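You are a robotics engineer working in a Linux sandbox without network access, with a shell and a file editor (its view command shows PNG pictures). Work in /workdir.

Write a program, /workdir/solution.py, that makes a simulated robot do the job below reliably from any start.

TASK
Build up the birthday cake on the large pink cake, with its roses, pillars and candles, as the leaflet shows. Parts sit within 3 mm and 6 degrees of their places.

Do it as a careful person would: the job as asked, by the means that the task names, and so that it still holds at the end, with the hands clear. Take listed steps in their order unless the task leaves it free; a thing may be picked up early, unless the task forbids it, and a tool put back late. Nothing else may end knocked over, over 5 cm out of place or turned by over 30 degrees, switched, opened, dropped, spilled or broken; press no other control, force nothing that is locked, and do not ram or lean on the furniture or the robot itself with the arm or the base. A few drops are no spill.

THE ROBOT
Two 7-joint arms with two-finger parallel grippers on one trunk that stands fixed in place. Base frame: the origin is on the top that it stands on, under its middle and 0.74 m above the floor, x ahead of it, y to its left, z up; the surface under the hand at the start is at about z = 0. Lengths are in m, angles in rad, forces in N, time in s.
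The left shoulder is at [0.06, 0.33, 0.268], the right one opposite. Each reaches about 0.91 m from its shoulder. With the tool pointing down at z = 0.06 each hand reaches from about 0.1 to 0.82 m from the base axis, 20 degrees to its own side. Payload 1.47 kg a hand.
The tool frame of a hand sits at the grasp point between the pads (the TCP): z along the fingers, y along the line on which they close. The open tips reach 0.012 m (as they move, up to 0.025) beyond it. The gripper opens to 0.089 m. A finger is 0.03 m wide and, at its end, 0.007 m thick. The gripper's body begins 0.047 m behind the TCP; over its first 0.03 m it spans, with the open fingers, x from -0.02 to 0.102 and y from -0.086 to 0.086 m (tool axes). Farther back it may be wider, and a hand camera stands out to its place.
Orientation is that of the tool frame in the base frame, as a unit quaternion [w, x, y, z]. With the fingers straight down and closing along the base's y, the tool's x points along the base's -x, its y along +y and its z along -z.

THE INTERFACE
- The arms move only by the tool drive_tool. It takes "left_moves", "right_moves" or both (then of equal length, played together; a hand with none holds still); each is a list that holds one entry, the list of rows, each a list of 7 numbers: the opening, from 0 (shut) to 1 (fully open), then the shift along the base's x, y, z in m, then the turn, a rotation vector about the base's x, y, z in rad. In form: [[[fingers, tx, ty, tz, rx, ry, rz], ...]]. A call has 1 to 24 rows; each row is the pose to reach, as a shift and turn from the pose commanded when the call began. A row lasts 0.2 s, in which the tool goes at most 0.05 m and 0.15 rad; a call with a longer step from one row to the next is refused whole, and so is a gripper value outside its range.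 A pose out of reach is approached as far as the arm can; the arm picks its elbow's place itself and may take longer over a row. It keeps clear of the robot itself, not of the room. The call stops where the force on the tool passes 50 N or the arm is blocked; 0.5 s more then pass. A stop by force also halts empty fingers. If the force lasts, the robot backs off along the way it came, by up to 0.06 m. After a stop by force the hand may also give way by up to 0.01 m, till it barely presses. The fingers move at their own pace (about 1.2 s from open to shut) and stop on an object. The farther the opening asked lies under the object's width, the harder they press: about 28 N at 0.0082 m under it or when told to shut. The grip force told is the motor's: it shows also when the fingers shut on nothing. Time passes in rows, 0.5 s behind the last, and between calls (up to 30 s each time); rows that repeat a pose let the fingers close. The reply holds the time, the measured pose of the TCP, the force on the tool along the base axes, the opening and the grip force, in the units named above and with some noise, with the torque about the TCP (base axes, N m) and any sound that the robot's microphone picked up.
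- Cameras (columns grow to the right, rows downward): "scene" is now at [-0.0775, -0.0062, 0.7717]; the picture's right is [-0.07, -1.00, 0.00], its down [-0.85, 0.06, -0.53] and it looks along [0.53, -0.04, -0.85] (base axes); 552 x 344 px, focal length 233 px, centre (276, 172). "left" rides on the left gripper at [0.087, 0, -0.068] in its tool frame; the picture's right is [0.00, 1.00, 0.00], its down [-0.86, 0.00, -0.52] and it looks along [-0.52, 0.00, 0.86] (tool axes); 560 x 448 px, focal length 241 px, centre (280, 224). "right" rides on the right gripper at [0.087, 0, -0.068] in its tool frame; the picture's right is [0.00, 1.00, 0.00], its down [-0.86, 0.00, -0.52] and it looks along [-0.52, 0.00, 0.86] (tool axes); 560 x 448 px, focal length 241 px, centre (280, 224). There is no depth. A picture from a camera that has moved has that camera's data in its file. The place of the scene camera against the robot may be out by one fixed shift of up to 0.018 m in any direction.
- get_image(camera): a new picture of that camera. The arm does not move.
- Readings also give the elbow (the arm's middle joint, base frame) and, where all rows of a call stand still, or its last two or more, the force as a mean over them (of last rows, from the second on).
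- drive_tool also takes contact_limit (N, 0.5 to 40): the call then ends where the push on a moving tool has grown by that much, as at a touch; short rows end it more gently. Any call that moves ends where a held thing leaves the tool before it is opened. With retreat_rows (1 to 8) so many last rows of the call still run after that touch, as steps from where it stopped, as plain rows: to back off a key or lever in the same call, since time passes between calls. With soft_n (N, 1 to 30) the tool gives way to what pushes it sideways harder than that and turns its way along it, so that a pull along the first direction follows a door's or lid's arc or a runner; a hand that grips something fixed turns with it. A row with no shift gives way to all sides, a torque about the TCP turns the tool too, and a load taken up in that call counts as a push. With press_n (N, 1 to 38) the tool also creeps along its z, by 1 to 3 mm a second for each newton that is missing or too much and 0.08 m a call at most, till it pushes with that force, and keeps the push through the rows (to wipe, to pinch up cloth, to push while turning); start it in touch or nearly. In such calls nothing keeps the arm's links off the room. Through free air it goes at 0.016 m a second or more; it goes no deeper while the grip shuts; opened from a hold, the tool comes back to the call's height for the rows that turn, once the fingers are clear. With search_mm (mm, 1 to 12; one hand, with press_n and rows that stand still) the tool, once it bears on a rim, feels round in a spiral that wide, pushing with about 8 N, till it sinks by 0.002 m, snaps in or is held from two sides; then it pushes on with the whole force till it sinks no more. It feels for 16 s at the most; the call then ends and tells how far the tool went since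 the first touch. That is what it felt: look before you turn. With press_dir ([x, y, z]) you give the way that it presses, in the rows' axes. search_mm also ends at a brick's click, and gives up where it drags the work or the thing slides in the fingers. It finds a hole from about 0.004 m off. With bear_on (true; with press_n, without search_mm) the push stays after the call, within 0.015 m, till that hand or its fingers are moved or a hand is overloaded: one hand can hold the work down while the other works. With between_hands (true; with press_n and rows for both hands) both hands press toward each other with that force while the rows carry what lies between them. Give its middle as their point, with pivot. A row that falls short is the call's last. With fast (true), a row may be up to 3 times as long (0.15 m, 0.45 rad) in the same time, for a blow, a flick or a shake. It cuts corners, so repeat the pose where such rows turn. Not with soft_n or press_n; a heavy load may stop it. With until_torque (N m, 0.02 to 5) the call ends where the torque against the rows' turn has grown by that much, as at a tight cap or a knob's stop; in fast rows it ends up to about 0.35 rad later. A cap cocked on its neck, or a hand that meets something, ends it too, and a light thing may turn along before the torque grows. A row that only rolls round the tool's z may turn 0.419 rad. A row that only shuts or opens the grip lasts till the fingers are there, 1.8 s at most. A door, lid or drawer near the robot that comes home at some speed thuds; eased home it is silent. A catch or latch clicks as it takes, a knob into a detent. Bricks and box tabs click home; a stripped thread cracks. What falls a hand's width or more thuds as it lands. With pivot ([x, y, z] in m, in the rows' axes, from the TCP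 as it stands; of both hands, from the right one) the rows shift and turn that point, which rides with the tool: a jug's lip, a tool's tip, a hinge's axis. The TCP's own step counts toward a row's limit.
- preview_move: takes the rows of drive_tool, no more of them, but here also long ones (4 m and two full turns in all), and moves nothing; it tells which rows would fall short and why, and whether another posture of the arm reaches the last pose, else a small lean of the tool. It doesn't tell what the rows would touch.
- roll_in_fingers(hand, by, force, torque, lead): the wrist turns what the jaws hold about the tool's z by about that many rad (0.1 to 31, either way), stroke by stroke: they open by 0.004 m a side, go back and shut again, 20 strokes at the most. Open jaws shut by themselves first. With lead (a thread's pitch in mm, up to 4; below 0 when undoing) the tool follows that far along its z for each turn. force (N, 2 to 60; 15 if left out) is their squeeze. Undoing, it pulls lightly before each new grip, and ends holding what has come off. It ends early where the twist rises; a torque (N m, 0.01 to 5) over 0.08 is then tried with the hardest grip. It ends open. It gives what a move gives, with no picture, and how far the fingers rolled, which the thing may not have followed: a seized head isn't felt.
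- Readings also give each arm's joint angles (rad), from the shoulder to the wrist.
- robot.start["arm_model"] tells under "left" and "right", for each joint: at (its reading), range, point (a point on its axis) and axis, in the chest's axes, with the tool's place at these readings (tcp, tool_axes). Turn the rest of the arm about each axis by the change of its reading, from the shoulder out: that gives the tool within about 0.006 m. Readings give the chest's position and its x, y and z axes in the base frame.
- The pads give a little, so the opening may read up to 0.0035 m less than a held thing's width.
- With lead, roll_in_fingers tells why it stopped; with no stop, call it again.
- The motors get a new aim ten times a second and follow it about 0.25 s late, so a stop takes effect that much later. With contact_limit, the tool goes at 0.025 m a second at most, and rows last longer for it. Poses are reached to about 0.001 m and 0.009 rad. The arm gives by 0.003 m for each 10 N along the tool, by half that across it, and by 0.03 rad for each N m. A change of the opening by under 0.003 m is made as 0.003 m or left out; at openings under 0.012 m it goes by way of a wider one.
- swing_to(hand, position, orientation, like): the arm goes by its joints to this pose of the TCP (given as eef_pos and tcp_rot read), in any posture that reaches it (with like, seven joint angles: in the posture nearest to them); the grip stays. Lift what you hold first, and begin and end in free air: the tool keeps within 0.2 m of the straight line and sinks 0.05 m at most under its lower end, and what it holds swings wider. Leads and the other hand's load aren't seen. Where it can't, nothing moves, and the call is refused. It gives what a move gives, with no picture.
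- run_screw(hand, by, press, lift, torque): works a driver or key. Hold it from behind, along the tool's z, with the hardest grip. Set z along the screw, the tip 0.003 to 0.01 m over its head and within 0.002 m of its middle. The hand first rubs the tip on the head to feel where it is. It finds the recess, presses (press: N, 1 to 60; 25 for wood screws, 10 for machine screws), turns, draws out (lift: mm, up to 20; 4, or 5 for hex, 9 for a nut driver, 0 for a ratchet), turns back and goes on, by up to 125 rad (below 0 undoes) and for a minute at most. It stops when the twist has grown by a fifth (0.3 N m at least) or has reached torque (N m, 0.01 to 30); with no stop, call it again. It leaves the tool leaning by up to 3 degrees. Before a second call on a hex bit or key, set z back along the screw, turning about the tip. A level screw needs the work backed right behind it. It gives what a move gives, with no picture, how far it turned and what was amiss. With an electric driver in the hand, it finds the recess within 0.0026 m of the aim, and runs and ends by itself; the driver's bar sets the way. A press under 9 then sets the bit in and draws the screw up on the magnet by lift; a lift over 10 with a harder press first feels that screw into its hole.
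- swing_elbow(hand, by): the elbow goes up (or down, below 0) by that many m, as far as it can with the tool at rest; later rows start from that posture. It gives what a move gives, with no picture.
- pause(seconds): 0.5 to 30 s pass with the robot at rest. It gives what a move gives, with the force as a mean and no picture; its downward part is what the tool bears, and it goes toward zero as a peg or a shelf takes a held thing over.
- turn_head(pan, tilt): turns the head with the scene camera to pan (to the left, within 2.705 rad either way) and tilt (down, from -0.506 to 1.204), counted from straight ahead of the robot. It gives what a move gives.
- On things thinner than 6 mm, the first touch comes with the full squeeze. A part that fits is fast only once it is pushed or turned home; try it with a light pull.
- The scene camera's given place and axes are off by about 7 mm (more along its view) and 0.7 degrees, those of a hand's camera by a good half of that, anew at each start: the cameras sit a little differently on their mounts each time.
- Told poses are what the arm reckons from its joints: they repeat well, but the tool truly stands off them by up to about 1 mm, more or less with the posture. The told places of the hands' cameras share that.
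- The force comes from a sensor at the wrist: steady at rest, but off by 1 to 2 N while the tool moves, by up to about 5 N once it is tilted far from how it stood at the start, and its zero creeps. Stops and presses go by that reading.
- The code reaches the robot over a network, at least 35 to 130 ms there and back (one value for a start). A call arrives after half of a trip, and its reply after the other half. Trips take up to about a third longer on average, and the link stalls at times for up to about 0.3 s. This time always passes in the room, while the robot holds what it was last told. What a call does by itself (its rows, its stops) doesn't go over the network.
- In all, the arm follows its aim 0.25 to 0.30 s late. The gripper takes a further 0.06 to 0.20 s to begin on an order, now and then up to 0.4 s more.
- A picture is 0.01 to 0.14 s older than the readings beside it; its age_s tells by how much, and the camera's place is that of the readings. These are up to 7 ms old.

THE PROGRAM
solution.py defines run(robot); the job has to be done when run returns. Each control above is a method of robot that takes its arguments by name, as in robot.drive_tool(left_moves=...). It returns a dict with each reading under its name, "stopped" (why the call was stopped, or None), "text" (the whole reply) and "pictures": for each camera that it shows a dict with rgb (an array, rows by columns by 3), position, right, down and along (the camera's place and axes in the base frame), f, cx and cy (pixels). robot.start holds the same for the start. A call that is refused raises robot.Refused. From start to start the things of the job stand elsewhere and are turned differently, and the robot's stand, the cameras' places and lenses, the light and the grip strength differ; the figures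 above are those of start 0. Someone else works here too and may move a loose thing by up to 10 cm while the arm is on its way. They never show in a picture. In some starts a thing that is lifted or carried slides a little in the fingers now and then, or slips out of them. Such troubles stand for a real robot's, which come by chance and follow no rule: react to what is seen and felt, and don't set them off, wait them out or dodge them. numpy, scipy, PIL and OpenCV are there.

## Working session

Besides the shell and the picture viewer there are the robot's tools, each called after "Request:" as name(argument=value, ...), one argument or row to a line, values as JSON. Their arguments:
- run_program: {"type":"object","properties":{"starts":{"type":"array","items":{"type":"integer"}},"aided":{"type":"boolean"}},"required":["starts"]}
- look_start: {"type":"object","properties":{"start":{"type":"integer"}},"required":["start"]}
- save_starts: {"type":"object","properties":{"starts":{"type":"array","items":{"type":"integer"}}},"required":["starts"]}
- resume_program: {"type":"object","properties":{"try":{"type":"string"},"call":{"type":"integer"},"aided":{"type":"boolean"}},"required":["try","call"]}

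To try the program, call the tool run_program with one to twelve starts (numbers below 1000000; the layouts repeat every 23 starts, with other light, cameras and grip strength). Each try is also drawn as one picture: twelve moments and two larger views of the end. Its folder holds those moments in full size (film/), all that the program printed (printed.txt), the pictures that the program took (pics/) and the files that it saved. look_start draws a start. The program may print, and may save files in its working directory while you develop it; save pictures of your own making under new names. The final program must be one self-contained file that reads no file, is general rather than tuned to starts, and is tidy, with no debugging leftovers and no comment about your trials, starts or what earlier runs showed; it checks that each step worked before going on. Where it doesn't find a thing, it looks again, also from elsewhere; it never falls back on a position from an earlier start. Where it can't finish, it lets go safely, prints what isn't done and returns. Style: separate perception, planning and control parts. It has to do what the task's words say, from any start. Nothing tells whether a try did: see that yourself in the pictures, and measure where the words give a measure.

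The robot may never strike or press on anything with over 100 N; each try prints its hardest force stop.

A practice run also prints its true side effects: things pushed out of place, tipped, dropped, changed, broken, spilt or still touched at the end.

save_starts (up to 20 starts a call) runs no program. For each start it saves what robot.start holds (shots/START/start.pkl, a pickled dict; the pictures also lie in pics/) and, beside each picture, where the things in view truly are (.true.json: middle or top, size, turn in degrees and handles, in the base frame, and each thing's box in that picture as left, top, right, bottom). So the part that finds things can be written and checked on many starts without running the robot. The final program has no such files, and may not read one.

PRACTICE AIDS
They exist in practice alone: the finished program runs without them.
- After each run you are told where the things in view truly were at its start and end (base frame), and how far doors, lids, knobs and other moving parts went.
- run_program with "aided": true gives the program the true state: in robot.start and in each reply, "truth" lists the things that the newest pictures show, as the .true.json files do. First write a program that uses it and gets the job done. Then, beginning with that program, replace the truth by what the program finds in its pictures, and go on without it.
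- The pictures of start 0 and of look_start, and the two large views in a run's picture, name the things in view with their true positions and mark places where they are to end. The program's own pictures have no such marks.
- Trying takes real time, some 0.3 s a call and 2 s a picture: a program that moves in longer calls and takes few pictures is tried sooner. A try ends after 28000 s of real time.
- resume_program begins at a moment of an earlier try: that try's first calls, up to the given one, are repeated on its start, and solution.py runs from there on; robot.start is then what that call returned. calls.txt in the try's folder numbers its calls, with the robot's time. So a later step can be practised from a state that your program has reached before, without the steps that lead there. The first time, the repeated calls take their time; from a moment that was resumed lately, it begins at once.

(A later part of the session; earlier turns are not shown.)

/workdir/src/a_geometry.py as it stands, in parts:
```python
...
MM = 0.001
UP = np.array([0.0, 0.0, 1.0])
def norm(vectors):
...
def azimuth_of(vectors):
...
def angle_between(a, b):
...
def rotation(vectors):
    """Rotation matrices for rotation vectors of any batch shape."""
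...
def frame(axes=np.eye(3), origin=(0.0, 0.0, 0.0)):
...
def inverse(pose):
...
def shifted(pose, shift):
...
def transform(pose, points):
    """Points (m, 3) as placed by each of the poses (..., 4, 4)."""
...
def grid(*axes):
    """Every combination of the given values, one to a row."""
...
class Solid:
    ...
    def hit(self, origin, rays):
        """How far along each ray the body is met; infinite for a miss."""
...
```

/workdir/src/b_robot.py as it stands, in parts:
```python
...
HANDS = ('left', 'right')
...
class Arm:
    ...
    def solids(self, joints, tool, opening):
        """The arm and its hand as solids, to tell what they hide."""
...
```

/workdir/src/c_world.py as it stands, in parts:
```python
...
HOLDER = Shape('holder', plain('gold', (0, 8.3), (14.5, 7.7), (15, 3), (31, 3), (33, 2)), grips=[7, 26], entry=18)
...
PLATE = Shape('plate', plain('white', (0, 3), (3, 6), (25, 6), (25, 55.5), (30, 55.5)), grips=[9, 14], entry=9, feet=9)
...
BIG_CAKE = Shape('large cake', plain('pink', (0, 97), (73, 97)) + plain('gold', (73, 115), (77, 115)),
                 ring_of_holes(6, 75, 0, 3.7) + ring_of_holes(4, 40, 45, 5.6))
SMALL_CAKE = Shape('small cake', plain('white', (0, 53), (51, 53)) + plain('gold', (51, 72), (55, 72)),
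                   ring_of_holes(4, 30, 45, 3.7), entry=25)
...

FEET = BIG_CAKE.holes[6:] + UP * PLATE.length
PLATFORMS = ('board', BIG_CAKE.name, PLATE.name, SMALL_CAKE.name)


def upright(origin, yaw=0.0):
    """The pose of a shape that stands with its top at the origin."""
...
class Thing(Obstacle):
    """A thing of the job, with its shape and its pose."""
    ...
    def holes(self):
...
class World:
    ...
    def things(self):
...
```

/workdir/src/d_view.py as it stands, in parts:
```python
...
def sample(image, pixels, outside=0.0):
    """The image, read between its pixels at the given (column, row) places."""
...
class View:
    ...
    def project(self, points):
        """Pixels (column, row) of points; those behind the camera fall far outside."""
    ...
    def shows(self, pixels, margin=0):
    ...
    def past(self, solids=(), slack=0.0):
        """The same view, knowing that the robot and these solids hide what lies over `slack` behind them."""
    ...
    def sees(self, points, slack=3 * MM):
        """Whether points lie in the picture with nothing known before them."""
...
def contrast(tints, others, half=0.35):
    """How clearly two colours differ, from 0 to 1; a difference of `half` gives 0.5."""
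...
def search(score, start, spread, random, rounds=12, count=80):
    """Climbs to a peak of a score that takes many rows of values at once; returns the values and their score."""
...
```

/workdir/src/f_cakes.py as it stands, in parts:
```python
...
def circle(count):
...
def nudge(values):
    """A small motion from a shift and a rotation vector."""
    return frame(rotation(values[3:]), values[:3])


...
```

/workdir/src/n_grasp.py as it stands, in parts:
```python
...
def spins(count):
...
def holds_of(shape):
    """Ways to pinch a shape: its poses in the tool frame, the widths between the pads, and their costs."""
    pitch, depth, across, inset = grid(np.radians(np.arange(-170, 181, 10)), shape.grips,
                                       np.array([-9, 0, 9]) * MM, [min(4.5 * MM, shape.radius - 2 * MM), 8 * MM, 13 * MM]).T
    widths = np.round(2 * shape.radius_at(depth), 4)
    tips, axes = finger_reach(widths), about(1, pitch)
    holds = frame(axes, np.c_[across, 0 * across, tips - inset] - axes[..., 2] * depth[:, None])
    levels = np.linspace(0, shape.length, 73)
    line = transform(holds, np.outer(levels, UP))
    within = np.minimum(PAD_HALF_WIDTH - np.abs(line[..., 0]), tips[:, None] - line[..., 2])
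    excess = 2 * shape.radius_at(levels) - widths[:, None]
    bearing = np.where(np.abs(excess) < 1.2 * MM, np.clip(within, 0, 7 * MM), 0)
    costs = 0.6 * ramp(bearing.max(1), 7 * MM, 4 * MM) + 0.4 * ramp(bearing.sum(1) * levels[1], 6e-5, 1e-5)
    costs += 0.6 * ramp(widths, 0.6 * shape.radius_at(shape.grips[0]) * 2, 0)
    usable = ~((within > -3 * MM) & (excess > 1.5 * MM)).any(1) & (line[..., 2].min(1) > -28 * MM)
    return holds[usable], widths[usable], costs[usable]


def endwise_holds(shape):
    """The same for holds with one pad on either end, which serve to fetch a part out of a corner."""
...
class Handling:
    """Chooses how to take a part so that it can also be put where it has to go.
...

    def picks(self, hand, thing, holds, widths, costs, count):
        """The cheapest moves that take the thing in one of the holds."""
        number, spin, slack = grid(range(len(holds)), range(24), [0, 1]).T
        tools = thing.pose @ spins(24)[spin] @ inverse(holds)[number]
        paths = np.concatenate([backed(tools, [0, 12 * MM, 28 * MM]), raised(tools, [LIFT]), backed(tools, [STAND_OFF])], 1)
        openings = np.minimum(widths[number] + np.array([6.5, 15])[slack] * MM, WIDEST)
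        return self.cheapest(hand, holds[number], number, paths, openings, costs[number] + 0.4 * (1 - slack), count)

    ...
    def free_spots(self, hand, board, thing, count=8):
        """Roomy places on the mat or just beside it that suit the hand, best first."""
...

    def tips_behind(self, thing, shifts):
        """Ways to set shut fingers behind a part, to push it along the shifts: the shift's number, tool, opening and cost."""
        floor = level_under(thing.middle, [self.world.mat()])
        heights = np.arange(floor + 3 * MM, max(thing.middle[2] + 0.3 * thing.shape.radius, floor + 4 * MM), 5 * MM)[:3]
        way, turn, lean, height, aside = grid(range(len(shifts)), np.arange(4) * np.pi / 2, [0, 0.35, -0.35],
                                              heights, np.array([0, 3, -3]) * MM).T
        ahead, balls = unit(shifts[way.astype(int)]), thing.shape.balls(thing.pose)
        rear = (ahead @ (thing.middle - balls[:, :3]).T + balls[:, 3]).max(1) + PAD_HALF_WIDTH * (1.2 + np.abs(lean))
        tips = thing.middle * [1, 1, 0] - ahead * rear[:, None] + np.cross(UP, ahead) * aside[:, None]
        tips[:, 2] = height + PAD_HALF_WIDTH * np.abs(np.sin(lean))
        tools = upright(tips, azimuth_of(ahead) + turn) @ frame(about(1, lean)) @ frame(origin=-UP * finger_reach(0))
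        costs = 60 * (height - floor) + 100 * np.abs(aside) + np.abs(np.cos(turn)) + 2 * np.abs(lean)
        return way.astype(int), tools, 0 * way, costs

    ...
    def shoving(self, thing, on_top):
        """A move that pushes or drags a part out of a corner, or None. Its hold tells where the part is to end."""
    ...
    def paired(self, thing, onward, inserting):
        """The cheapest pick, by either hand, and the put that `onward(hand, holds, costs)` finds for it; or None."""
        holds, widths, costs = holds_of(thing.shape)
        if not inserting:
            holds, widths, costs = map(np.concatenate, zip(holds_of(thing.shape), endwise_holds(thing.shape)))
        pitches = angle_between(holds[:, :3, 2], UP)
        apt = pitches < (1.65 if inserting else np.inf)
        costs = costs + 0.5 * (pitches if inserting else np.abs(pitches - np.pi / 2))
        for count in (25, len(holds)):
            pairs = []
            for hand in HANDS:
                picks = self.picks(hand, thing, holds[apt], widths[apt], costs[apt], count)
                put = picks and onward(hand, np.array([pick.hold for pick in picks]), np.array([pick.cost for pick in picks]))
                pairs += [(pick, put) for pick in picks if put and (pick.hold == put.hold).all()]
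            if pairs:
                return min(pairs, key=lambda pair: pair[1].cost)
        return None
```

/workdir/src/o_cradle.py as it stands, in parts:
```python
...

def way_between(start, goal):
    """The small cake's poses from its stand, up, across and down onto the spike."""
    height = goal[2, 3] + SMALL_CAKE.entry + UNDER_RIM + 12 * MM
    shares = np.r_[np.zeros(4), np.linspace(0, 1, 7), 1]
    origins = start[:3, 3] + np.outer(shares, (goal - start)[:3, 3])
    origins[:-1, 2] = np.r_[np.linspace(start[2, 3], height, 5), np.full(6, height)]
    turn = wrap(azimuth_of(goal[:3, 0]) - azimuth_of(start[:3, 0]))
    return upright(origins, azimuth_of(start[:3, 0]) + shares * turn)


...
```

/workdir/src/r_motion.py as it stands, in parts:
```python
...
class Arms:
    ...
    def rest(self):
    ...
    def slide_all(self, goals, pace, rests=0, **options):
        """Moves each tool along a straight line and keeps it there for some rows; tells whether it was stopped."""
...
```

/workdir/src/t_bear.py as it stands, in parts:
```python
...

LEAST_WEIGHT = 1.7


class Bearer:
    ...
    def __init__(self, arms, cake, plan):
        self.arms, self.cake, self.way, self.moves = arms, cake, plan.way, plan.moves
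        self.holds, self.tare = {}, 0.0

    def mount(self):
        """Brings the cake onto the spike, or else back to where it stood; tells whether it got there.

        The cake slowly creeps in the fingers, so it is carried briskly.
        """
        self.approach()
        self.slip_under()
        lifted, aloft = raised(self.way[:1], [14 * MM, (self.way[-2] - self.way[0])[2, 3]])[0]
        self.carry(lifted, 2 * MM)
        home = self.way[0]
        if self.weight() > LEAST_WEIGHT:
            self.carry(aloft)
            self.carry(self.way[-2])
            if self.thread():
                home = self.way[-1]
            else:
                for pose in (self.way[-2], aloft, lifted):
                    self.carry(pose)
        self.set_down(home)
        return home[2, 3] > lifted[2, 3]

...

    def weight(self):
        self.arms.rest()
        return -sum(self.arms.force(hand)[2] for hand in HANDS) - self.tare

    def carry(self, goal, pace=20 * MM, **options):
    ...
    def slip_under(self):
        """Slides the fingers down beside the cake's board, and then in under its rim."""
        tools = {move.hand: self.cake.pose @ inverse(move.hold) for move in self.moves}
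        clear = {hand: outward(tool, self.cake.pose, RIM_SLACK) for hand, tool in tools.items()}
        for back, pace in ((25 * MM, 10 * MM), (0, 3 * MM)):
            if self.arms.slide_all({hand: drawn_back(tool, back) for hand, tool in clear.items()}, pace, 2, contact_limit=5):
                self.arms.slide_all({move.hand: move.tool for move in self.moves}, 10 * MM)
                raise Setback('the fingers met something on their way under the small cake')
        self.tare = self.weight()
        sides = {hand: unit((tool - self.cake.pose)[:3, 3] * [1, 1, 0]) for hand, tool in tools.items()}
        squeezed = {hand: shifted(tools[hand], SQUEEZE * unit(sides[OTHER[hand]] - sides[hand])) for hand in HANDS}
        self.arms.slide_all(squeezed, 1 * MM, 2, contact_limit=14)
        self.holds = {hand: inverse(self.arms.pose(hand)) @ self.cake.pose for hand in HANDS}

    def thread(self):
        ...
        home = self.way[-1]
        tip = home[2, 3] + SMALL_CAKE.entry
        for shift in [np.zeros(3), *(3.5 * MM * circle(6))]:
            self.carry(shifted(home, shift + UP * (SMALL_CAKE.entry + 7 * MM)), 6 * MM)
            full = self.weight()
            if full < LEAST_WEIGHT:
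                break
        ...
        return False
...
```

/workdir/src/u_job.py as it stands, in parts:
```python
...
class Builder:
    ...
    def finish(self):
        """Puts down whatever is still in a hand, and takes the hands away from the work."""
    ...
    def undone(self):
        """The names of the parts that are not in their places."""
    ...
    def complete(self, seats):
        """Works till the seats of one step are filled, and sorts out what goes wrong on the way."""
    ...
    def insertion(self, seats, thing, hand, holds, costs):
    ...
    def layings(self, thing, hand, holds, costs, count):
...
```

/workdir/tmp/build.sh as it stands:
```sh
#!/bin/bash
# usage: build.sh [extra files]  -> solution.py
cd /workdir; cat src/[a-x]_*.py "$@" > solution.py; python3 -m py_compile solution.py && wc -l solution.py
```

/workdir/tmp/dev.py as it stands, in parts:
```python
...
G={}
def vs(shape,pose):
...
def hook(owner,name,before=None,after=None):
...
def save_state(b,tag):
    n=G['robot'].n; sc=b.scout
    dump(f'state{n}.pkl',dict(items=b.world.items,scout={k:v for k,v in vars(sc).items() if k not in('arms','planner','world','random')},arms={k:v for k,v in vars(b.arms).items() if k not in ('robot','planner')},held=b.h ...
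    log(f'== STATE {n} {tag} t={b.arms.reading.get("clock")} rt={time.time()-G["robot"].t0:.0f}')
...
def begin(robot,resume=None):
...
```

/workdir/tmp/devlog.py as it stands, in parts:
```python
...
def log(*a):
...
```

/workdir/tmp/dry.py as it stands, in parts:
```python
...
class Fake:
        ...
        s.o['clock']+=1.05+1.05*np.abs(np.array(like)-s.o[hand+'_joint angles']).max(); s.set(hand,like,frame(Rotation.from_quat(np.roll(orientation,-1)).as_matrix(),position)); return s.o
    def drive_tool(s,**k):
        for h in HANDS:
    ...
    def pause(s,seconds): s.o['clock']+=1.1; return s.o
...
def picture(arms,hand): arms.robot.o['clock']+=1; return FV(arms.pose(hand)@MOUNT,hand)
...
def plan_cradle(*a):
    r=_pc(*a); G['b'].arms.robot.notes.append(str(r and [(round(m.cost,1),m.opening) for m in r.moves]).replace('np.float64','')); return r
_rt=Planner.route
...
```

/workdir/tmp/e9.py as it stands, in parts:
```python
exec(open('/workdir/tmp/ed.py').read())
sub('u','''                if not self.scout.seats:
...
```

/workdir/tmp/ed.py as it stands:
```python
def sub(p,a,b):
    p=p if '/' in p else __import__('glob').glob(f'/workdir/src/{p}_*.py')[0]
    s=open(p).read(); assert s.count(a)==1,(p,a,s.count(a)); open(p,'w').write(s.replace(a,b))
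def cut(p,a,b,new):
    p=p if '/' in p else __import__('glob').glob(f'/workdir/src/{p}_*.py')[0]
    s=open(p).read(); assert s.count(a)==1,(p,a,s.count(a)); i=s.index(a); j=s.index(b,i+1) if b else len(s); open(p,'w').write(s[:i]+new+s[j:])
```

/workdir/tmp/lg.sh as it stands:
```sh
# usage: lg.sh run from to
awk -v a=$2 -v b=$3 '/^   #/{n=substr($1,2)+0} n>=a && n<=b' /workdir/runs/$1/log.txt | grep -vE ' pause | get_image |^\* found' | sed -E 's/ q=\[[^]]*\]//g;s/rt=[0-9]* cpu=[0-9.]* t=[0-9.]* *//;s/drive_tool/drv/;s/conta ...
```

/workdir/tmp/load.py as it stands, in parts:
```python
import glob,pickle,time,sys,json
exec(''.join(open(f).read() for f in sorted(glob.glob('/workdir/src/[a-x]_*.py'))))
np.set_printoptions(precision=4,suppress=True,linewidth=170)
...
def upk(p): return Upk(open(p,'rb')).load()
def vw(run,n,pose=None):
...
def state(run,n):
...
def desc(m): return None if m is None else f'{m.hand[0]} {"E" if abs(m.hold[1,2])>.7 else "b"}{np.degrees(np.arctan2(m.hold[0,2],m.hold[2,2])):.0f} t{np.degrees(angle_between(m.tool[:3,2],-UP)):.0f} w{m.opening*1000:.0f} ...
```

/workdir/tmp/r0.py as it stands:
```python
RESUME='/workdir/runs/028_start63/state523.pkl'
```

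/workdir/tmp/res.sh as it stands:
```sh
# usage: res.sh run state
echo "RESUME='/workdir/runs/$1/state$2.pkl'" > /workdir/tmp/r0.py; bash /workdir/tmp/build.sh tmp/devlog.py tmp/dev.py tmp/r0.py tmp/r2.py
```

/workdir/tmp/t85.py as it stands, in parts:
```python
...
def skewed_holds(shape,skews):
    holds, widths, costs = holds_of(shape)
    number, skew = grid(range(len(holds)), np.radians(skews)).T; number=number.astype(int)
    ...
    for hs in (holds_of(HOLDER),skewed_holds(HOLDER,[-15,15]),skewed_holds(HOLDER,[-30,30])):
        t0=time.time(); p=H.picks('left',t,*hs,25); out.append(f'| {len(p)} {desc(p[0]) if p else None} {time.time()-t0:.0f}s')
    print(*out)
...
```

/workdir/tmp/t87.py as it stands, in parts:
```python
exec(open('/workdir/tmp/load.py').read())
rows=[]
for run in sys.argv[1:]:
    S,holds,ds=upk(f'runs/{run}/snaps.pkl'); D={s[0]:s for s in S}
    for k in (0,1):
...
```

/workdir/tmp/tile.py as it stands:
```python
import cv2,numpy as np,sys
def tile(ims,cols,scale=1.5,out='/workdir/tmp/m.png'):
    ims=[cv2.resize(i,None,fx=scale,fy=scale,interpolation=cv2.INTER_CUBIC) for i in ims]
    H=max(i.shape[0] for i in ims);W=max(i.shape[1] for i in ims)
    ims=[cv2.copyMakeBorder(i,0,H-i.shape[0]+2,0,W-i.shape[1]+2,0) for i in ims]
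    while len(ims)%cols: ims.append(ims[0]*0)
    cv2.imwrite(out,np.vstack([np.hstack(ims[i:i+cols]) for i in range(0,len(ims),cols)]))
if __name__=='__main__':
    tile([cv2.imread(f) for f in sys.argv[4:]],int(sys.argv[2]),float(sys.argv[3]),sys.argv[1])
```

```bash
cd /workdir; python3 - <<'EOF'
exec(open('/workdir/tmp/ed.py').read())
open('src/h_marks.py','a').write('''class Portrait:
    """How the small cake looks to the hands' cameras, so as to tell later how it lies in the fingers."""

    SPREAD = np.array([2 * MM, 2 * MM, 3 * MM, 0.1, 0.1, 0.02])

    def __init__(self, views, cake, random):
        self.marks, self.random = [], random
        for view in views:
            pixels = grid(*(np.arange(4.0, size - 4, 5) for size in view.size))
            rays = view.rays(pixels)
            depths = np.min([solid.hit(view.eye, rays) for solid in cake.solids], 0)
            points = view.eye + rays * np.minimum(depths, 1)[:, None]
            fine, coarse = (cv2.GaussianBlur(view.tints[..., 1:], (0, 0), blur) for blur in (2, 12))
            detail = sample(norm(fine - coarse), pixels) * ((depths < 1) & view.past().sees(points)) + 1e-9
            chosen = random.choice(len(pixels), 300, p=detail / detail.sum())
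            self.marks.append((transform(inverse(cake.pose), points[chosen]), sample(view.tints, pixels[chosen])))

    def find(self, views, pose):
        """The cake's pose, near the given one, in new views from the same cameras; and the fit."""
        def poses(values):
            return pose @ BASE @ nudge(values) @ inverse(BASE)

        def score(values):
            total = -5e-4 * norm(values / self.SPREAD) ** 2
            for view, (points, tints) in zip(views, self.marks):
                pixels = view.project(transform(poses(values), points))
                unlike = contrast((sample(view.tints, pixels) - tints) * [0.2, 1, 1], 0, 0.5)
                total += ((0.5 - unlike) * view.shows(pixels)).mean(1)
            return total

        slides = grid([0], [0], np.arange(-2, 3) * 4 * MM, *[np.radians(np.arange(-15, 16, 3))] * 2, [0])
        found = [search(score, start, self.SPREAD / 2, self.random, 14) for start in (np.zeros(6), slides[score(slides).argmax()])]
        values, fit = max(found, key=lambda entry: entry[1])
        return poses(values), fit


''')
sub('f',"return frame(rotation(values[3:]), values[:3])","return frame(rotation(values[..., 3:]), values[..., :3])")
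sub('c',"FEET = BIG_CAKE.holes[6:] + UP * PLATE.length\n","FEET = BIG_CAKE.holes[6:] + UP * PLATE.length\nBASE = frame(origin=UP * SMALL_CAKE.length)\n")
sub('o','''def way_between(''','''def righted(cake, tools):
    """The pose of a leaning cake that is set level about its base, and tool poses that do this and keep their slant."""
    turn, base = np.cross(cake[:3, 2], -UP), (cake @ BASE)[:3, 3]
    motion = frame(rotation(turn), base) @ frame(origin=-base)
    rolls = {hand: rotation(turn - tool[:3, 1] * (turn @ tool[:3, 1])) for hand, tool in tools.items()}
    level = upright(base + UP * SMALL_CAKE.length, azimuth_of(cake[:3, 0]))
    return level, {hand: frame(rolls[hand] @ tool[:3, :3], (motion @ tool)[:3, 3]) for hand, tool in tools.items()}


def way_between(''')
sub('t',"LEAST_WEIGHT = 1.7\n","LEAST_WEIGHT, PORTRAIT_FIT = 1.7, 0.15\nSLIGHT_LEAN, MOST_LEAN = np.radians([4, 6])\n")
sub('t',"self.holds, self.tare = {}, 0.0","self.holds, self.tare, self.portrait = {}, 0.0, None")
sub('t','''        if self.weight() > LEAST_WEIGHT:
            self.carry(aloft)
            self.carry(self.way[-2])
''','''        if self.weight() > LEAST_WEIGHT and self.sits_well():
            self.carry(aloft)
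            self.keep_level()
            self.carry(self.way[-2])
''')
sub('t','''                for pose in (self.way[-2], aloft, lifted):
                    self.carry(pose)
''','''                for pose in (self.way[-2], aloft, lifted):
                    self.carry(pose)
''')
sub('t','''    def weight(self):''','''    def note_pose(self, pose):
        self.holds = {hand: inverse(self.arms.pose(hand)) @ pose for hand in HANDS}

    def look(self):
        """How far the cake truly leans, its pose once it is set level, and the tool poses for that."""
        pose, fit = self.portrait.find([self.arms.picture(hand) for hand in HANDS], self.pose())
        pose = pose if fit > PORTRAIT_FIT else self.pose()
        return angle_between(pose[:3, 2], -UP), *righted(pose, {hand: self.arms.pose(hand) for hand in HANDS})

    def sits_well(self):
        """Whether the cake has come up level. If it has slid, it is brought back over its stand."""
        lifted = self.pose()
        lean, pose, _ = self.look()
        if lean > MOST_LEAN:
            self.note_pose(pose)
            self.carry(lifted, 1 * MM, contact_limit=5)
        return lean <= MOST_LEAN

    def keep_level(self):
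        """Sets the cake level if it has slid in the fingers, for the more it leans, the faster it slides."""
        for _ in range(3):
            lean, pose, tools = self.look()
            if lean < SLIGHT_LEAN:
                return
            self.arms.slide_all(tools, 2 * MM, 1)
            self.note_pose(pose)

    def weight(self):''')
sub('t','''        self.tare = self.weight()
''','''        self.tare = self.weight()
        self.portrait = Portrait([self.arms.picture(hand) for hand in HANDS], self.cake, self.arms.planner.random)
''')
sub('t',"        self.holds = {hand: inverse(self.arms.pose(hand)) @ self.cake.pose for hand in HANDS}\n","        self.note_pose(self.cake.pose)\n")
sub('t','''        for shift in [np.zeros(3), *(3.5 * MM * circle(6))]:
''','''        for shift in [np.zeros(3), *(3.5 * MM * circle(6))]:
            self.keep_level()
''')
EOF
tail -5 src/h_marks.py; grep -n "def height_over_seat" -B3 src/h_marks.py; grep -n "class Portrait" -B4 src/h_marks.py
cat > tmp/t88.py <<'EOF'
exec(open('/workdir/tmp/load.py').read())
for s in eval(sys.argv[1]):
    run=f'030_start{s}'; S,holds,ds=upk(f'runs/{run}/snaps.pkl'); R=np.random.default_rng(0)
    P=Portrait([vw(run,n) for n in S[0][1]],Thing(SMALL_CAKE,S[0][2]),R); out=[]; e0=S[0][2][:3,3]-UP*.0275-S[0][4][0]
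    for tag,ns,pose,tools,tr in S[1:]:
        t0=time.time(); p,f=P.find([vw(run,n) for n in ns],pose); c=p[:3,3]+p[:3,2]*.0275
        out.append(f'{np.degrees(angle_between(p[:3,2],-UP)):.0f}/{tr[1]} e{norm(c-tr[0]-e0)*1000:.1f} f{f:.2f}')
    print(s,' | '.join(out),f'{time.time()-t0:.1f}s')
EOF
python3 tmp/t88.py "[2,10,18]"
```

```text
        found = [search(score, start, self.SPREAD / 2, self.random, 14) for start in (np.zeros(6), slides[score(slides).argmax()])]
        values, fit = max(found, key=lambda entry: entry[1])
        return poses(values), fit


91-    return found
92-
93-
94:def height_over_seat(views, seat):
114-    fits = ndimage.gaussian_filter1d(total / seen, 1.5, mode='wrap')
115-    return plate @ frame(about(2, turns[fits.argmax()])), fits.max() - np.median(fits)
116-
117-
118:class Portrait:
2 0/0 e1.3 f0.71 | 1/1 e1.2 f0.49 | 2/2 e1.2 f0.54 | 3/2 e1.0 f0.51 | 4/4 e1.1 f0.44 | 3/2 e1.0 f0.50 | 8/9 e1.6 f0.37 | 3/3 e1.5 f0.50 | 13/13 e2.1 f0.29 | 3/2 e0.4 f0.52 | 19/20 e1.2 f0.22 | 1/2 e1.0 f0.50 0.2s
10 0/1 e1.2 f0.62 | 0/1 e1.0 f0.49 | 1/1 e0.5 f0.47 | 1/1 e0.7 f0.44 | 6/7 e0.4 f0.38 | 1/2 e0.6 f0.46 | 12/13 e0.5 f0.40 | 2/3 e0.8 f0.50 | 18/18 e1.3 f0.39 | 4/5 e0.9 f0.48 | 10/44 e48.7 f-0.05 | 37/32 e40.1 f-0.15 0.2s
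18 0/0 e1.2 f0.67 | 1/1 e0.9 f0.48 | 1/1 e0.4 f0.47 | 1/1 e1.2 f0.46 | 7/7 e0.8 f0.42 | 2/1 e0.5 f0.48 | 12/13 e2.0 f0.36 | 3/2 e0.6 f0.44 | 17/18 e1.5 f0.33 | 4/3 e1.2 f0.45 | 40/42 e18.2 f0.02 | 16/36 e32.3 f-0.09 0.2s
```

```bash
cd /workdir; awk '/STATE 745/{f=1} f' runs/028_start50/log.txt | grep -E '^\* (plan|shoveplan|  ->|NOTE|check)|TROUBLE|STATE|contact_limit=(6.5|14)' | sed -E 's/ q=\[[^]]*\]//g;s/rt=[0-9]* cpu=[0-9.]* t=[0-9.]* *//;s/drive_tool/drv/;s/contact_limit/cl/;s/ +/ /g;s/stopped in row ([0-9]+).*changed by/r\1/;s/np.float64//;s/array//g' | cut -c1-170 | head -90
```

```text
== STATE 745 holder 1 t=1097.2 rt=2077
* plan holder None > None
* NOTE drag
* shoveplan False ((5.3), 'left', ([0.5874, 0.4707, 0.0509]), ([ 0. , -0.18]))
* shoveplan True ((6.0), 'left', ([0.5976, 0.4388, 0.0598]), ([-0.0311, 0.1159]))
 #751 drv cl=6.5 left n=24 d=[ 3.000e-01 -1.794e+02 -1.000e-01] p=[0.5869, 0.4477, 0.0511] F=[-0.8, -0.1, -0.9] w=0.0 STOPPED r4 as much as was asked; the commanded pose 
== STATE 752 holder 1 t=1114.5 rt=2105
* -> at [0.589 0.432 0.021] err [ 143.3 253.1 -174.7] tilt 52/0 [755, 758]
* plan holder None > None
* NOTE drag
* shoveplan False ((5.7), 'left', ([0.5865, 0.3987, 0.0509]), ([0. , 0.132]))
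* shoveplan True ((7.0), 'left', ([0.5967, 0.431 , 0.0589]), ([ 0. , -0.192]))
 #763 drv cl=6.5 left n=24 d=[-1.00e-01 1.32e+02 -2.00e-01] p=[0.5867, 0.5302, 0.051] F=[-0.6, -0.2, -0.5] w=0.0
== STATE 764 holder 1 t=1140.9 rt=2157
!! TROUBLE Lost a holder is missing
== STATE 780 holder 1 t=1159.4 rt=2193
* -> at [0.588 0.449 0.019] err [ 142.5 270.4 -177.2] tilt 90/0 [783, 786]
* plan holder None > None
* NOTE drag
* shoveplan False None
* shoveplan True ((8.5), 'left', ([0.5902, 0.4509, 0.0544]), ([-0.028 , 0.1043]))
 #791 drv press_n=5 press_dir=[0, 0, -1] cl=14.0 left n=24 d=[-28. 104.3 0. ] p=[0.5643, 0.5526, 0.038] F=[0.3, -4.9, 5.3] w=0.0
== STATE 792 holder 1 t=1186.7 rt=2253
!! TROUBLE Lost a holder is missing
== STATE 807 holder 1 t=1203.0 rt=2279
* -> at [0.588 0.446 0.017] err [ 142. 266.9 -179. ] tilt 74/0 [810, 813]
* plan holder None > None
* NOTE drag
* shoveplan False None
* shoveplan True ((9.7), 'left', ([0.5948, 0.452 , 0.0519]), ([-0.028 , 0.1043]))
 #818 drv press_n=5 press_dir=[0, 0, -1] cl=14.0 left n=24 d=[-28. 104.3 -0. ] p=[0.5786, 0.5161, 0.0348] F=[-1.2, 1.2, 0.9] w=0.0 STOPPED r16 as much as was asked; the c
== STATE 819 holder 1 t=1225.3 rt=2312
* -> at [0.587 0.451 0.019] err [ 140.6 272.2 -177.3] tilt 90/0 [822, 825, 828, 832]
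* plan holder None > None
* NOTE drag
* shoveplan False None
* shoveplan True ((13.6), 'left', ([0.5881, 0.453 , 0.0543]), ([ 0. , -0.216]))
 #837 drv press_n=5 press_dir=[0, 0, -1] cl=14.0 left n=24 d=[ 0. -216. 0.] p=[0.5892, 0.2724, 0.0379] F=[-0.8, -0.2, -0.4] w=0.0 STOPPED r21 as much as was asked; the co
== STATE 838 holder 1 t=1261.7 rt=2371
!! TROUBLE Lost a holder is missing
== STATE 853 holder 1 t=1278.5 rt=2399
* -> at [0.588 0.445 0.017] err [ 142.2 266.4 -179.4] tilt 72/0 [856, 859]
* plan holder None > None
* NOTE drag
* shoveplan False None
* shoveplan True ((12.4), 'left', ([0.595 , 0.4513, 0.0517]), ([-0.028 , 0.1043]))
 #864 drv press_n=5 press_dir=[0, 0, -1] cl=14.0 left n=24 d=[-28. 104.3 0. ] p=[0.5756, 0.525, 0.0349] F=[-0.7, 0.8, -0.1] w=0.0 STOPPED r18 as much as was asked; the co
== STATE 865 holder 1 t=1303.2 rt=2443
!! TROUBLE Lost a holder is missing
== STATE 880 holder 1 t=1320.1 rt=2473
* -> at [0.585 0.453 0.018] err [ 138.8 274.2 -177.8] tilt 90/0 [883, 886]
* plan holder None > None
* NOTE drag
* shoveplan False None
* shoveplan True ((9.2), 'left', ([0.5943, 0.4669, 0.0539]), ([ 0. , -0.216]))
 #892 drv press_n=5 press_dir=[0, 0, -1] cl=14.0 left n=24 d=[ 0. -216. 0.] p=[0.5954, 0.3055, 0.0381] F=[-0.8, -0.5, 0.6] w=0.0 STOPPED r19 as much as was asked; the com
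== STATE 893 holder 1 t=1349.2 rt=2527
!! TROUBLE Lost a holder is missing
== STATE 908 holder 1 t=1367.6 rt=2555
* -> at [0.586 0.45 0.017] err [ 139.6 270.5 -179.3] tilt 74/0 [911, 914]
* plan holder None > None
* NOTE drag
* shoveplan False None
* shoveplan True ((12.5), 'left', ([0.5955, 0.4625, 0.0549]), ([ 0. , -0.204]))
 #920 drv press_n=5 press_dir=[0, 0, -1] cl=14.0 left n=24 d=[ 0. -204. 0.] p=[0.5959, 0.2917, 0.038] F=[-0.6, -0.7, 0.7] w=0.0 STOPPED r21 as much as was asked; the comm
== STATE 921 end t=1396.7 rt=2617
* NOTE UNDONE
```

```bash
cd /workdir; cat > tmp/t89.py <<'EOF'
import re
src=''.join(open(f).read() for f in sorted(__import__('glob').glob('/workdir/src/[a-x]_*.py')))
exec(open('/workdir/tmp/load.py').read())
def patch(name,*pairs):
    m=re.search(r'\n( *)(@functools.cache\n)?def '+name+r'\(.*?(?=\n\n\n|\n\n    def )',src,re.S); t=__import__('textwrap').dedent(m.group(0))
    for a,b in pairs: assert a in t,a; t=t.replace(a,b)
    ns={}; exec(t,globals(),ns); return ns[name]
fine=patch('holds_of',('-170, 181, 10','-175, 181, 5'),('[-9, 0, 9]','[-10,-5, 0,5, 10]'))
picks72=patch('picks',('range(24), [0, 1]','range(72), [0]'),('spins(24)','spins(72)'))
tb=patch('tips_behind',('np.array([0, 3, -3])','np.arange(-9,9.1,1.5)'))
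run='028_start50'
for n in [745,752,780,807,819,853,880,908]:
    d,w,P,H=state(run,n); t=[t for t in w.things() if t.shape is HOLDER and t.top[2]<.1]
    t=t[0]; out=[n,np.round(t.middle,3),np.round(t.axis,2)]
    for f,hs in ((Handling.picks,holds_of(HOLDER)),(picks72,holds_of(HOLDER)),(picks72,fine(HOLDER)),(picks72,endwise_holds(HOLDER))):
        t0=time.time(); p=f(H,'left',t,*hs,25); out.append(f'| {len(p)} {desc(p[0]) if p else None} {time.time()-t0:.0f}s')
    H.tips_behind=lambda *a:tb(H,*a); t0=time.time(); m=H.shoving(t,False)
    print(*out,'|| push',m and (round(m.cost,1),np.round(m.tool[:3,3],4),np.round((m.tool@m.hold-t.pose)[:2,3],3)),f'{time.time()-t0:.0f}s',flush=True)
print([(np.round(s.pose[:3,3],4),s.half) for it in w.items if it.name=='board' for s in it.solids[4:6]])
EOF
python3 tmp/t89.py | sed 's/np.float64//;s/array//g'
```

```text
745 [0.596 0.439 0.026] [-0.76 -0.06 -0.65] | 0 None 1s | 1 l b-100 t51 w22 c4.0 1s | 4 l b-105 t56 w22 c3.6 4s | 0 None 0s || push ((5.3), ([0.5874, 0.4707, 0.0509]), ([ 0.  , -0.18])) 1s
752 [0.596 0.416 0.026] [-0.76 -0.06 -0.65] | 0 None 1s | 1 l b-100 t51 w22 c3.9 1s | 6 l b-100 t51 w22 c3.5 4s | 0 None 0s || push ((5.0), ([0.5872, 0.4483, 0.0509]), ([ 0.   , -0.156])) 1s
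780 [0.593 0.454 0.019] [-0.76 -0.65  0.  ] | 0 None 1s | 0 None 1s | 0 None 4s | 0 None 0s || push None 1s
807 [0.593 0.451 0.02 ] [-0.72 -0.61 -0.32] | 0 None 1s | 0 None 1s | 0 None 4s | 0 None 0s || push None 1s
819 [0.576 0.514 0.019] [-0.72 -0.64 -0.28] | 8 l b-60 t14 w31 c2.3 1s | 11 l b-70 t6 w22 c2.1 1s | 25 l b-70 t6 w22 c2.1 3s | 0 None 0s || push ((3.1), ([0.5846, 0.4871, 0.0373]), ([-0.018,  0.031])) 1s
853 [0.594 0.446 0.026] [-0.7  -0.32 -0.63] | 0 None 1s | 2 l b-90 t41 w22 c3.7 1s | 6 l b-95 t48 w22 c3.0 4s | 0 None 0s || push ((5.1), ([0.5855, 0.4116, 0.0509]), ([0.  , 0.12])) 1s
880 [0.589 0.459 0.019] [-0.64 -0.77  0.  ] | 0 None 1s | 0 None 1s | 0 None 4s | 0 None 0s || push None 0s
908 [0.59  0.456 0.018] [-0.58 -0.81  0.  ] | 0 None 1s | 0 None 1s | 0 None 4s | 0 None 0s || push None 1s
[(([0.558 , 0.3875, 0.015 ]), ([0.0855, 0.0145, 0.015 ])), (([0.618, 0.44 , 0.013]), ([0.093 , 0.0145, 0.013 ]))]
```

```bash
cd /workdir; python3 - <<'EOF'
exec(open('/workdir/tmp/ed.py').read())
sub('n','''    def picks(self, hand, thing, holds, widths, costs, count):
        """The cheapest moves that take the thing in one of the holds."""
        number, spin, slack = grid(range(len(holds)), range(24), [0, 1]).T
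        tools = thing.pose @ spins(24)[spin] @ inverse(holds)[number]
''','''    def picks(self, hand, thing, holds, widths, costs, count, sides):
        """The cheapest moves that take the thing in one of the holds, from any of so many sides round its axis."""
        number, spin, slack = grid(range(len(holds)), range(sides), [0, 1]).T
        tools = thing.pose @ spins(sides)[spin] @ inverse(holds)[number]
''')
sub('n',"for count in (25, len(holds)):","for count, sides in ((25, 24), (len(holds), 96)):")
sub('n',"costs[apt], count)","costs[apt], count, sides)")
EOF
grep -n "\.picks(" src/*.py tmp/dry.py; cat > tmp/t90.py <<'EOF'
exec(open('/workdir/tmp/load.py').read())
run='028_start50'
for n in [745,752,853]:
    d,w,P,H=state(run,n); t=[t for t in w.things() if t.shape is HOLDER and t.top[2]<.1][0]; sc=d['scout']
    seats=[s for s in sc['seats'][4] if not s.part]
    t0=time.time(); r=H.paired(t,lambda h,holds,c:H.insertion(h,t,holds,c,seats),True); print(n,r and [desc(m) for m in r],round(time.time()-t0,1))
    t0=time.time(); r=H.paired(t,lambda h,holds,c:next(iter(H.layings(h,t,holds,c,H.free_spots(h,sc['board'],t),1)),None),False); print(n,r and [desc(m) for m in r],round(time.time()-t0,1))
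EOF
python3 tmp/t90.py; cat tmp/dry.py | head -70
```

```text
src/n_grasp.py:270:                picks = self.picks(hand, thing, holds[apt], widths[apt], costs[apt], count, sides)
745 None 3.8
745 ['l b-100 t51 w22 c4.0', 'l b-100 t10 w25 c4.7'] 5.5
752 ['l b-90 t41 w31 c4.3', 'l b-90 t90 w25 c7.5'] 3.7
752 ['l b-100 t51 w31 c3.2', 'l b-100 t10 w25 c3.9'] 5.2
853 ['l b80 t31 w31 c5.2', 'l b80 t80 w25 c6.7'] 3.6
853 ['l b-90 t42 w31 c2.7', 'l b-90 t1 w25 c3.3'] 5.0
# dry run of the planning: kinematic robot, perception replaced by the world's own belief
exec(open('/workdir/tmp/load.py').read())
import traceback
SH={s.name:s for s in (PLATE,*ROSES.values(),CANDLE,PILLAR,HOLDER,BIG_CAKE,SMALL_CAKE)}
class Refused(Exception): pass
class Fake:
    Refused=Refused
    def __init__(s,st):
        s.start=st; s.o=dict(st); s.arms={h:Arm(st,h) for h in HANDS}; s.n=0
    def set(s,h,q,T=None):
        if T is None: T=s.arms[h].forward(np.array([q]))[0][0]
        s.o=dict(s.o); s.o[h+'_joint angles']=list(q); s.o[h+'_eef_pos']=T[:3,3].tolist(); s.o[h+'_tcp_rot']=np.roll(Rotation.from_matrix(T[:3,:3]).as_quat(),1).tolist(); s.o['stopped']=None; s.n+=1
    def swing_to(s,hand,position,orientation,like):
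        s.o['clock']+=1.05+1.05*np.abs(np.array(like)-s.o[hand+'_joint angles']).max(); s.set(hand,like,frame(Rotation.from_quat(np.roll(orientation,-1)).as_matrix(),position)); return s.o
    def drive_tool(s,**k):
        for h in HANDS:
            if h+'_moves' not in k: continue
            rows=np.array(k[h+'_moves'][0]); r=rows[-1]; now=s.b.arms.pose(h); T=frame(rotation(r[4:])@now[:3,:3],now[:3,3]+r[1:4])
            st=np.diff(np.vstack([0*r,rows]),axis=0); assert norm(st[:,1:4]).max()<=.05 and norm(st[:,4:]).max()<=.15 and len(rows)<=24,'rows'
            q,ok=s.arms[h].postures(T); i=norm(q-s.o[h+'_joint angles']).argmin()
            if not ok[i]: s.notes+=[] if 'ik?' in s.notes else ['ik?']
            s.set(h,q[i],T); s.o[h+'_opening']=r[0]*WIDEST if r[0]>0 else 0.02
        s.o['clock']+=1+.2*len(rows); return s.o
    def pause(s,seconds): s.o['clock']+=1.1; return s.o
class FV:
    def __init__(s,pose,hand): s.pose=pose; s.eye=pose[:3,3]; s.hand=hand
    def past(s,*a): return s
def picture(arms,hand): arms.robot.o['clock']+=1; return FV(arms.pose(hand)@MOUNT,hand)
Arms.picture=picture
Scout.check=lambda s,t,v:None
Scout.register=lambda s,v,*a,**k:v
Scout.locate=Scout.check_spike=lambda *a:None
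Bearer.weight=lambda s:0. if not s.holds else 3.
Arms.rest=lambda s:None
Fitter.refine=lambda s,pose,*a,**k:(pose,1,.5)
def height_over_seat(v,seat): return 0,.5
def fit_held(sh,v,p,*a): return p
def turn_to_feet(v,p):
    r=G["b"].arms.robot; r.notes.append(f"feet{len(v)} {np.round(p[:3,3],2)} el{[round(float(unit(x.eye-p[:3,3]+UP*.034)[2]),2) for x in v]} d{[round(float(norm(x.eye-p[:3,3])),2) for x in v]} q6 {r.o[v[0].hand+'_joint angles'][5]:.1f}"); return p@frame(about(2,.6)),.5
_ins=Scout.inspect
def inspect(s,t): G['t']=t; return _ins(s,t)
Scout.inspect=inspect; G={}
def find_parts(*a): return [(.5,G['t'])]
def desc(m): return f'{m.hand[0]} {"E" if abs(m.hold[1,2])>.7 else "b"}{np.degrees(np.arctan2(m.hold[0,2],m.hold[2,2])):.0f} t{np.degrees(angle_between(m.tool[:3,2],-UP)):.0f} c{m.cost:.1f}'
_ld=Builder.lay_down
def lay_down(b,seats):
    t=b.held[1]; _ld(b,seats); t.place(frame(axes_along(t.axis*[1,1,0],UP),t.top*[1,1,0]+UP*(level_under(t.top,b.world.platforms(t.top,0)[:1])+t.shape.radius))); b.arms.robot.notes.append('LAY')
Builder.lay_down=lay_down
_dr=Builder.shove
def drag(b,t): b.arms.robot.notes.append('DRAG'); _dr(b,t)
Builder.shove=drag
_pc=plan_cradle
def plan_cradle(*a):
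    r=_pc(*a); G['b'].arms.robot.notes.append(str(r and [(round(m.cost,1),m.opening) for m in r.moves]).replace('np.float64','')); return r
_rt=Planner.route
def route(s,hand,a,b,body,rival):
    r=_rt(s,hand,a,b,body,rival)
    if r is None: G['b'].arms.robot.notes.append(f'noroute[{hand[0]} {np.round(a,1)}>{np.round(b,1)} ends{np.round(s.clearance(hand,np.array([a,b]),body,rival),3)}]')
    return r
if 'v' in sys.argv or 1: Planner.route=route
def setup(s):
    d=laid(s); r=Fake(d['start']); b=r.b=Builder(r); w=b.world; w.items[:]=[d['world'].items[1],d['world'].items[0]]+d['world'].items[2:]; w.floor=0
    for n,p in pickle.load(open(f'tmp/parts{s}.pkl','rb'))[2:21]: w.add(Thing(SH[n],p))
    sc=b.scout; sc.mat=d['mat']; sc.board=d['board']; sc.cake,sc.small=w.things()[:2]; sc.seats=seats_of(sc.cake,sc.small); r.notes=[]; G['b']=b; return b
def dry(s):
    b=setup(s); r=b.arms.robot; t0=time.time(); out=[]; sh=np.mean([a.shoulder for a in b.planner.arms.values()],0)
    for step in b.scout.seats:
        while free:=[x for x in step if not x.part]:
            r.notes=[]
            try:
```

```bash
cd /workdir; cat >> tmp/dev.py <<'EOF'
def _tr():
    t=[x for x in G['robot'].truth or [] if 'small white' in x['name']]
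    return t and (t[0]['centre'],t[0].get('tilt'))
hook(Portrait,'find',after=lambda r,p,v,pose:log('* LEAN',round(np.degrees(angle_between(r[0][:3,2],-UP)),1),'fit',round(r[1],2),'base',np.round(((r[0]-pose)@BASE)[:3,3]*1000,1),vs(SMALL_CAKE,r[0])))
hook(globals(),'righted',after=lambda r,c,t:angle_between(c[:3,2],-UP)>=SLIGHT_LEAN and log('* NOTE lvl'))
EOF
cat > tmp/r2.py <<'EOF'
def run(robot):
    b=begin(robot,RESUME); A=b.arms; seen=[]
    def diff(d): A.slide_all({'left':shifted(A.pose('left'),UP*d*MM/2),'right':shifted(A.pose('right'),-UP*d*MM/2)},2*MM,2)
    def first(B):
        if not seen:
            seen.append(1); log('* INDUCE'); A.slide_all({'left':shifted(A.pose('left'),UP*22*MM),'right':A.pose('right')},2*MM,2); A.rest(); A.rest()
            A.slide_all({'left':shifted(A.pose('left'),-UP*3*MM),'right':A.pose('right')},2*MM,2)
    def second(B):
        if len(seen)==1:
            seen.append(1); log('* INDUCE'); diff(-30); A.robot.pause(seconds=6); diff(14)
    hook(Bearer,'sits_well',before=first); hook(Bearer,'keep_level',before=second)
    try: b.complete(b.scout.seats[3])
    except Exception: log(traceback.format_exc()); print(traceback.format_exc()[-300:])
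    b.finish(); print(b.undone())
EOF
bash tmp/res.sh 028_start63 523
```

```text
2988 solution.py
```

Request:
resume_program(
  try="028_start63",
  call=523,
  aided=true,
)

```text
start 63: the program ran to its end; ended at 783 s after 2 calls; force stops 0; side effects: none; picture: runs/031_start63/film.png
truly, at the start (base frame, m): large pink cake middle [0.465, -0.033, 0.049], turned 136.0 degrees; spiked cake pillar middle [0.685, -0.357, 0.021], turned -1.0 degrees; spiked cake pillar middle [0.653, -0.301, 0.021], turned 58.0 degrees; spiked cake pillar middle [0.689, -0.258, 0.021], turned -136.0 degrees; spiked cake pillar middle [0.626, -0.268, 0.021], turned 88.0 degrees; red sugar rose middle [0.659, -0.409, 0.029], turned 71.0 degrees; yellow sugar rose middle [0.587, -0.34, 0.029], turned -159.0 degrees; red sugar rose middle [0.658, -0.005, 0.019], turned 109.0 degrees; yellow sugar rose middle [0.66, -0.073, 0.029], turned 53.0 degrees; red sugar rose middle [0.747, -0.313, 0.029], turned -111.0 degrees; yellow sugar rose middle [0.503, -0.219, 0.029], turned -70.0 degrees; separator plate middle [0.602, -0.165, 0.03], turned 136.0 degrees; small white cake middle [0.215, 0.125, 0.066], turned 136.0 degrees; gold candle holder middle [0.328, 0.093, 0.027], turned 61.0 degrees; blue twist candle middle [0.39, 0.199, 0.039], turned 136.0 degrees; gold candle holder middle [0.271, -0.066, 0.017], turned 92.0 degrees
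truly, at the end (base frame, m): large pink cake middle [0.465, -0.033, 0.049], turned 136.0 degrees; spiked cake pillar middle [0.426, -0.034, 0.101], turned 54.0 degrees; spiked cake pillar middle [0.505, -0.033, 0.101], turned -170.0 degrees; spiked cake pillar middle [0.465, 0.007, 0.101], turned 164.0 degrees; red sugar rose middle [0.446, -0.106, 0.086], turned 129.0 degrees; yellow sugar rose middle [0.519, -0.086, 0.086], turned 54.0 degrees; red sugar rose middle [0.537, -0.012, 0.086], turned -18.0 degrees; yellow sugar rose middle [0.483, 0.04, 0.086], turned -42.0 degrees; red sugar rose middle [0.411, 0.018, 0.086], turned -8.0 degrees; yellow sugar rose middle [0.393, -0.054, 0.086], turned -75.0 degrees; separator plate middle [0.465, -0.034, 0.148], turned -135.0 degrees; small white cake middle [0.215, 0.125, 0.066], turned 136.0 degrees; gold candle holder middle [0.328, 0.093, 0.027], turned 61.0 degrees; blue twist candle middle [0.39, 0.199, 0.039], turned 136.0 degrees; gold candle holder middle [0.271, -0.066, 0.017], turned 92.0 degrees; blue twist candle middle [0.354, 0.233, 0.039], turned 136.0 degrees
^^^^^^^^^^^^^^^^^^^^^^^^^^^^^^^^^^^^^^^^^^^^^^^^^^^^^^^^^^^^^^^^^^^^^^^^^^^^^^^^^^^^^^^^^^^^^^^^^^
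  File "solution.py", line 2917, in dump
    with open(name,'wb') as f: Pk(f).dump(o)
                               ~~~~~~~~~~^^^
AttributeError: Can't get local object 'load_state.<locals>.<lambda>'

['small cake', 'holder', 'holder', 'holder', 'holder', 'candle', 'candle', 'candle', 'candle']
```

```bash
cd /workdir; sed -i "s/not in('arms','planner','world','random')/not in('arms','planner','world','random','survey')/" tmp/dev.py; bash tmp/res.sh 028_start63 523
```

```text
2988 solution.py
```

Request:
resume_program(
  try="028_start63",
  call=523,
  aided=true,
)

```text
start 63: the program ran to its end; ended at 1007 s after 161 calls; force stops 1, the hardest at 50 N; side effects: none; picture: runs/032_start63/film.png
truly, at the start (base frame, m): large pink cake middle [0.465, -0.033, 0.049], turned 136.0 degrees; spiked cake pillar middle [0.685, -0.357, 0.021], turned -1.0 degrees; spiked cake pillar middle [0.653, -0.301, 0.021], turned 58.0 degrees; spiked cake pillar middle [0.689, -0.258, 0.021], turned -136.0 degrees; spiked cake pillar middle [0.626, -0.268, 0.021], turned 88.0 degrees; red sugar rose middle [0.659, -0.409, 0.029], turned 71.0 degrees; yellow sugar rose middle [0.587, -0.34, 0.029], turned -159.0 degrees; red sugar rose middle [0.658, -0.005, 0.019], turned 109.0 degrees; yellow sugar rose middle [0.66, -0.073, 0.029], turned 53.0 degrees; red sugar rose middle [0.747, -0.313, 0.029], turned -111.0 degrees; yellow sugar rose middle [0.503, -0.219, 0.029], turned -70.0 degrees; separator plate middle [0.602, -0.165, 0.03], turned 136.0 degrees; small white cake middle [0.215, 0.125, 0.066], turned 136.0 degrees; gold candle holder middle [0.328, 0.093, 0.027], turned 61.0 degrees; blue twist candle middle [0.39, 0.199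, 0.039], turned 136.0 degrees; gold candle holder middle [0.271, -0.066, 0.017], turned 92.0 degrees
truly, at the end (base frame, m): large pink cake middle [0.465, -0.033, 0.049], turned 136.0 degrees; spiked cake pillar middle [0.426, -0.034, 0.101], turned 54.0 degrees; spiked cake pillar middle [0.466, -0.073, 0.101], turned -96.0 degrees; red sugar rose middle [0.446, -0.106, 0.086], turned 129.0 degrees; red sugar rose middle [0.411, 0.018, 0.086], turned -8.0 degrees; yellow sugar rose middle [0.393, -0.054, 0.086], turned -75.0 degrees; separator plate middle [0.465, -0.034, 0.148], turned -135.0 degrees; small white cake middle [0.27, 0.151, 0.057], turned 62.0 degrees; gold candle holder middle [0.328, 0.093, 0.027], turned 61.0 degrees; gold candle holder middle [0.271, -0.066, 0.017], turned 92.0 degrees; slate grey cake board middle [0.465, -0.033, 0.023], turned 136.0 degrees; cake leaflet middle [0.473, -0.507, 0.133], turned 134.0 degrees
ution.py", line 2302, in search_cake
    return self.locate(self.small, 40 * MM)
           ~~~~~~~~~~~^^^^^^^^^^^^^^^^^^^^^
  File "solution.py", line 2905, in g
    r=f(*a,**k)
  File "solution.py", line 2296, in locate
    raise Lost(cake.shape, cake.top)
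<run_path>.Lost: a small cake is missing

['small cake', 'holder', 'holder', 'holder', 'holder', 'candle', 'candle', 'candle', 'candle']
```

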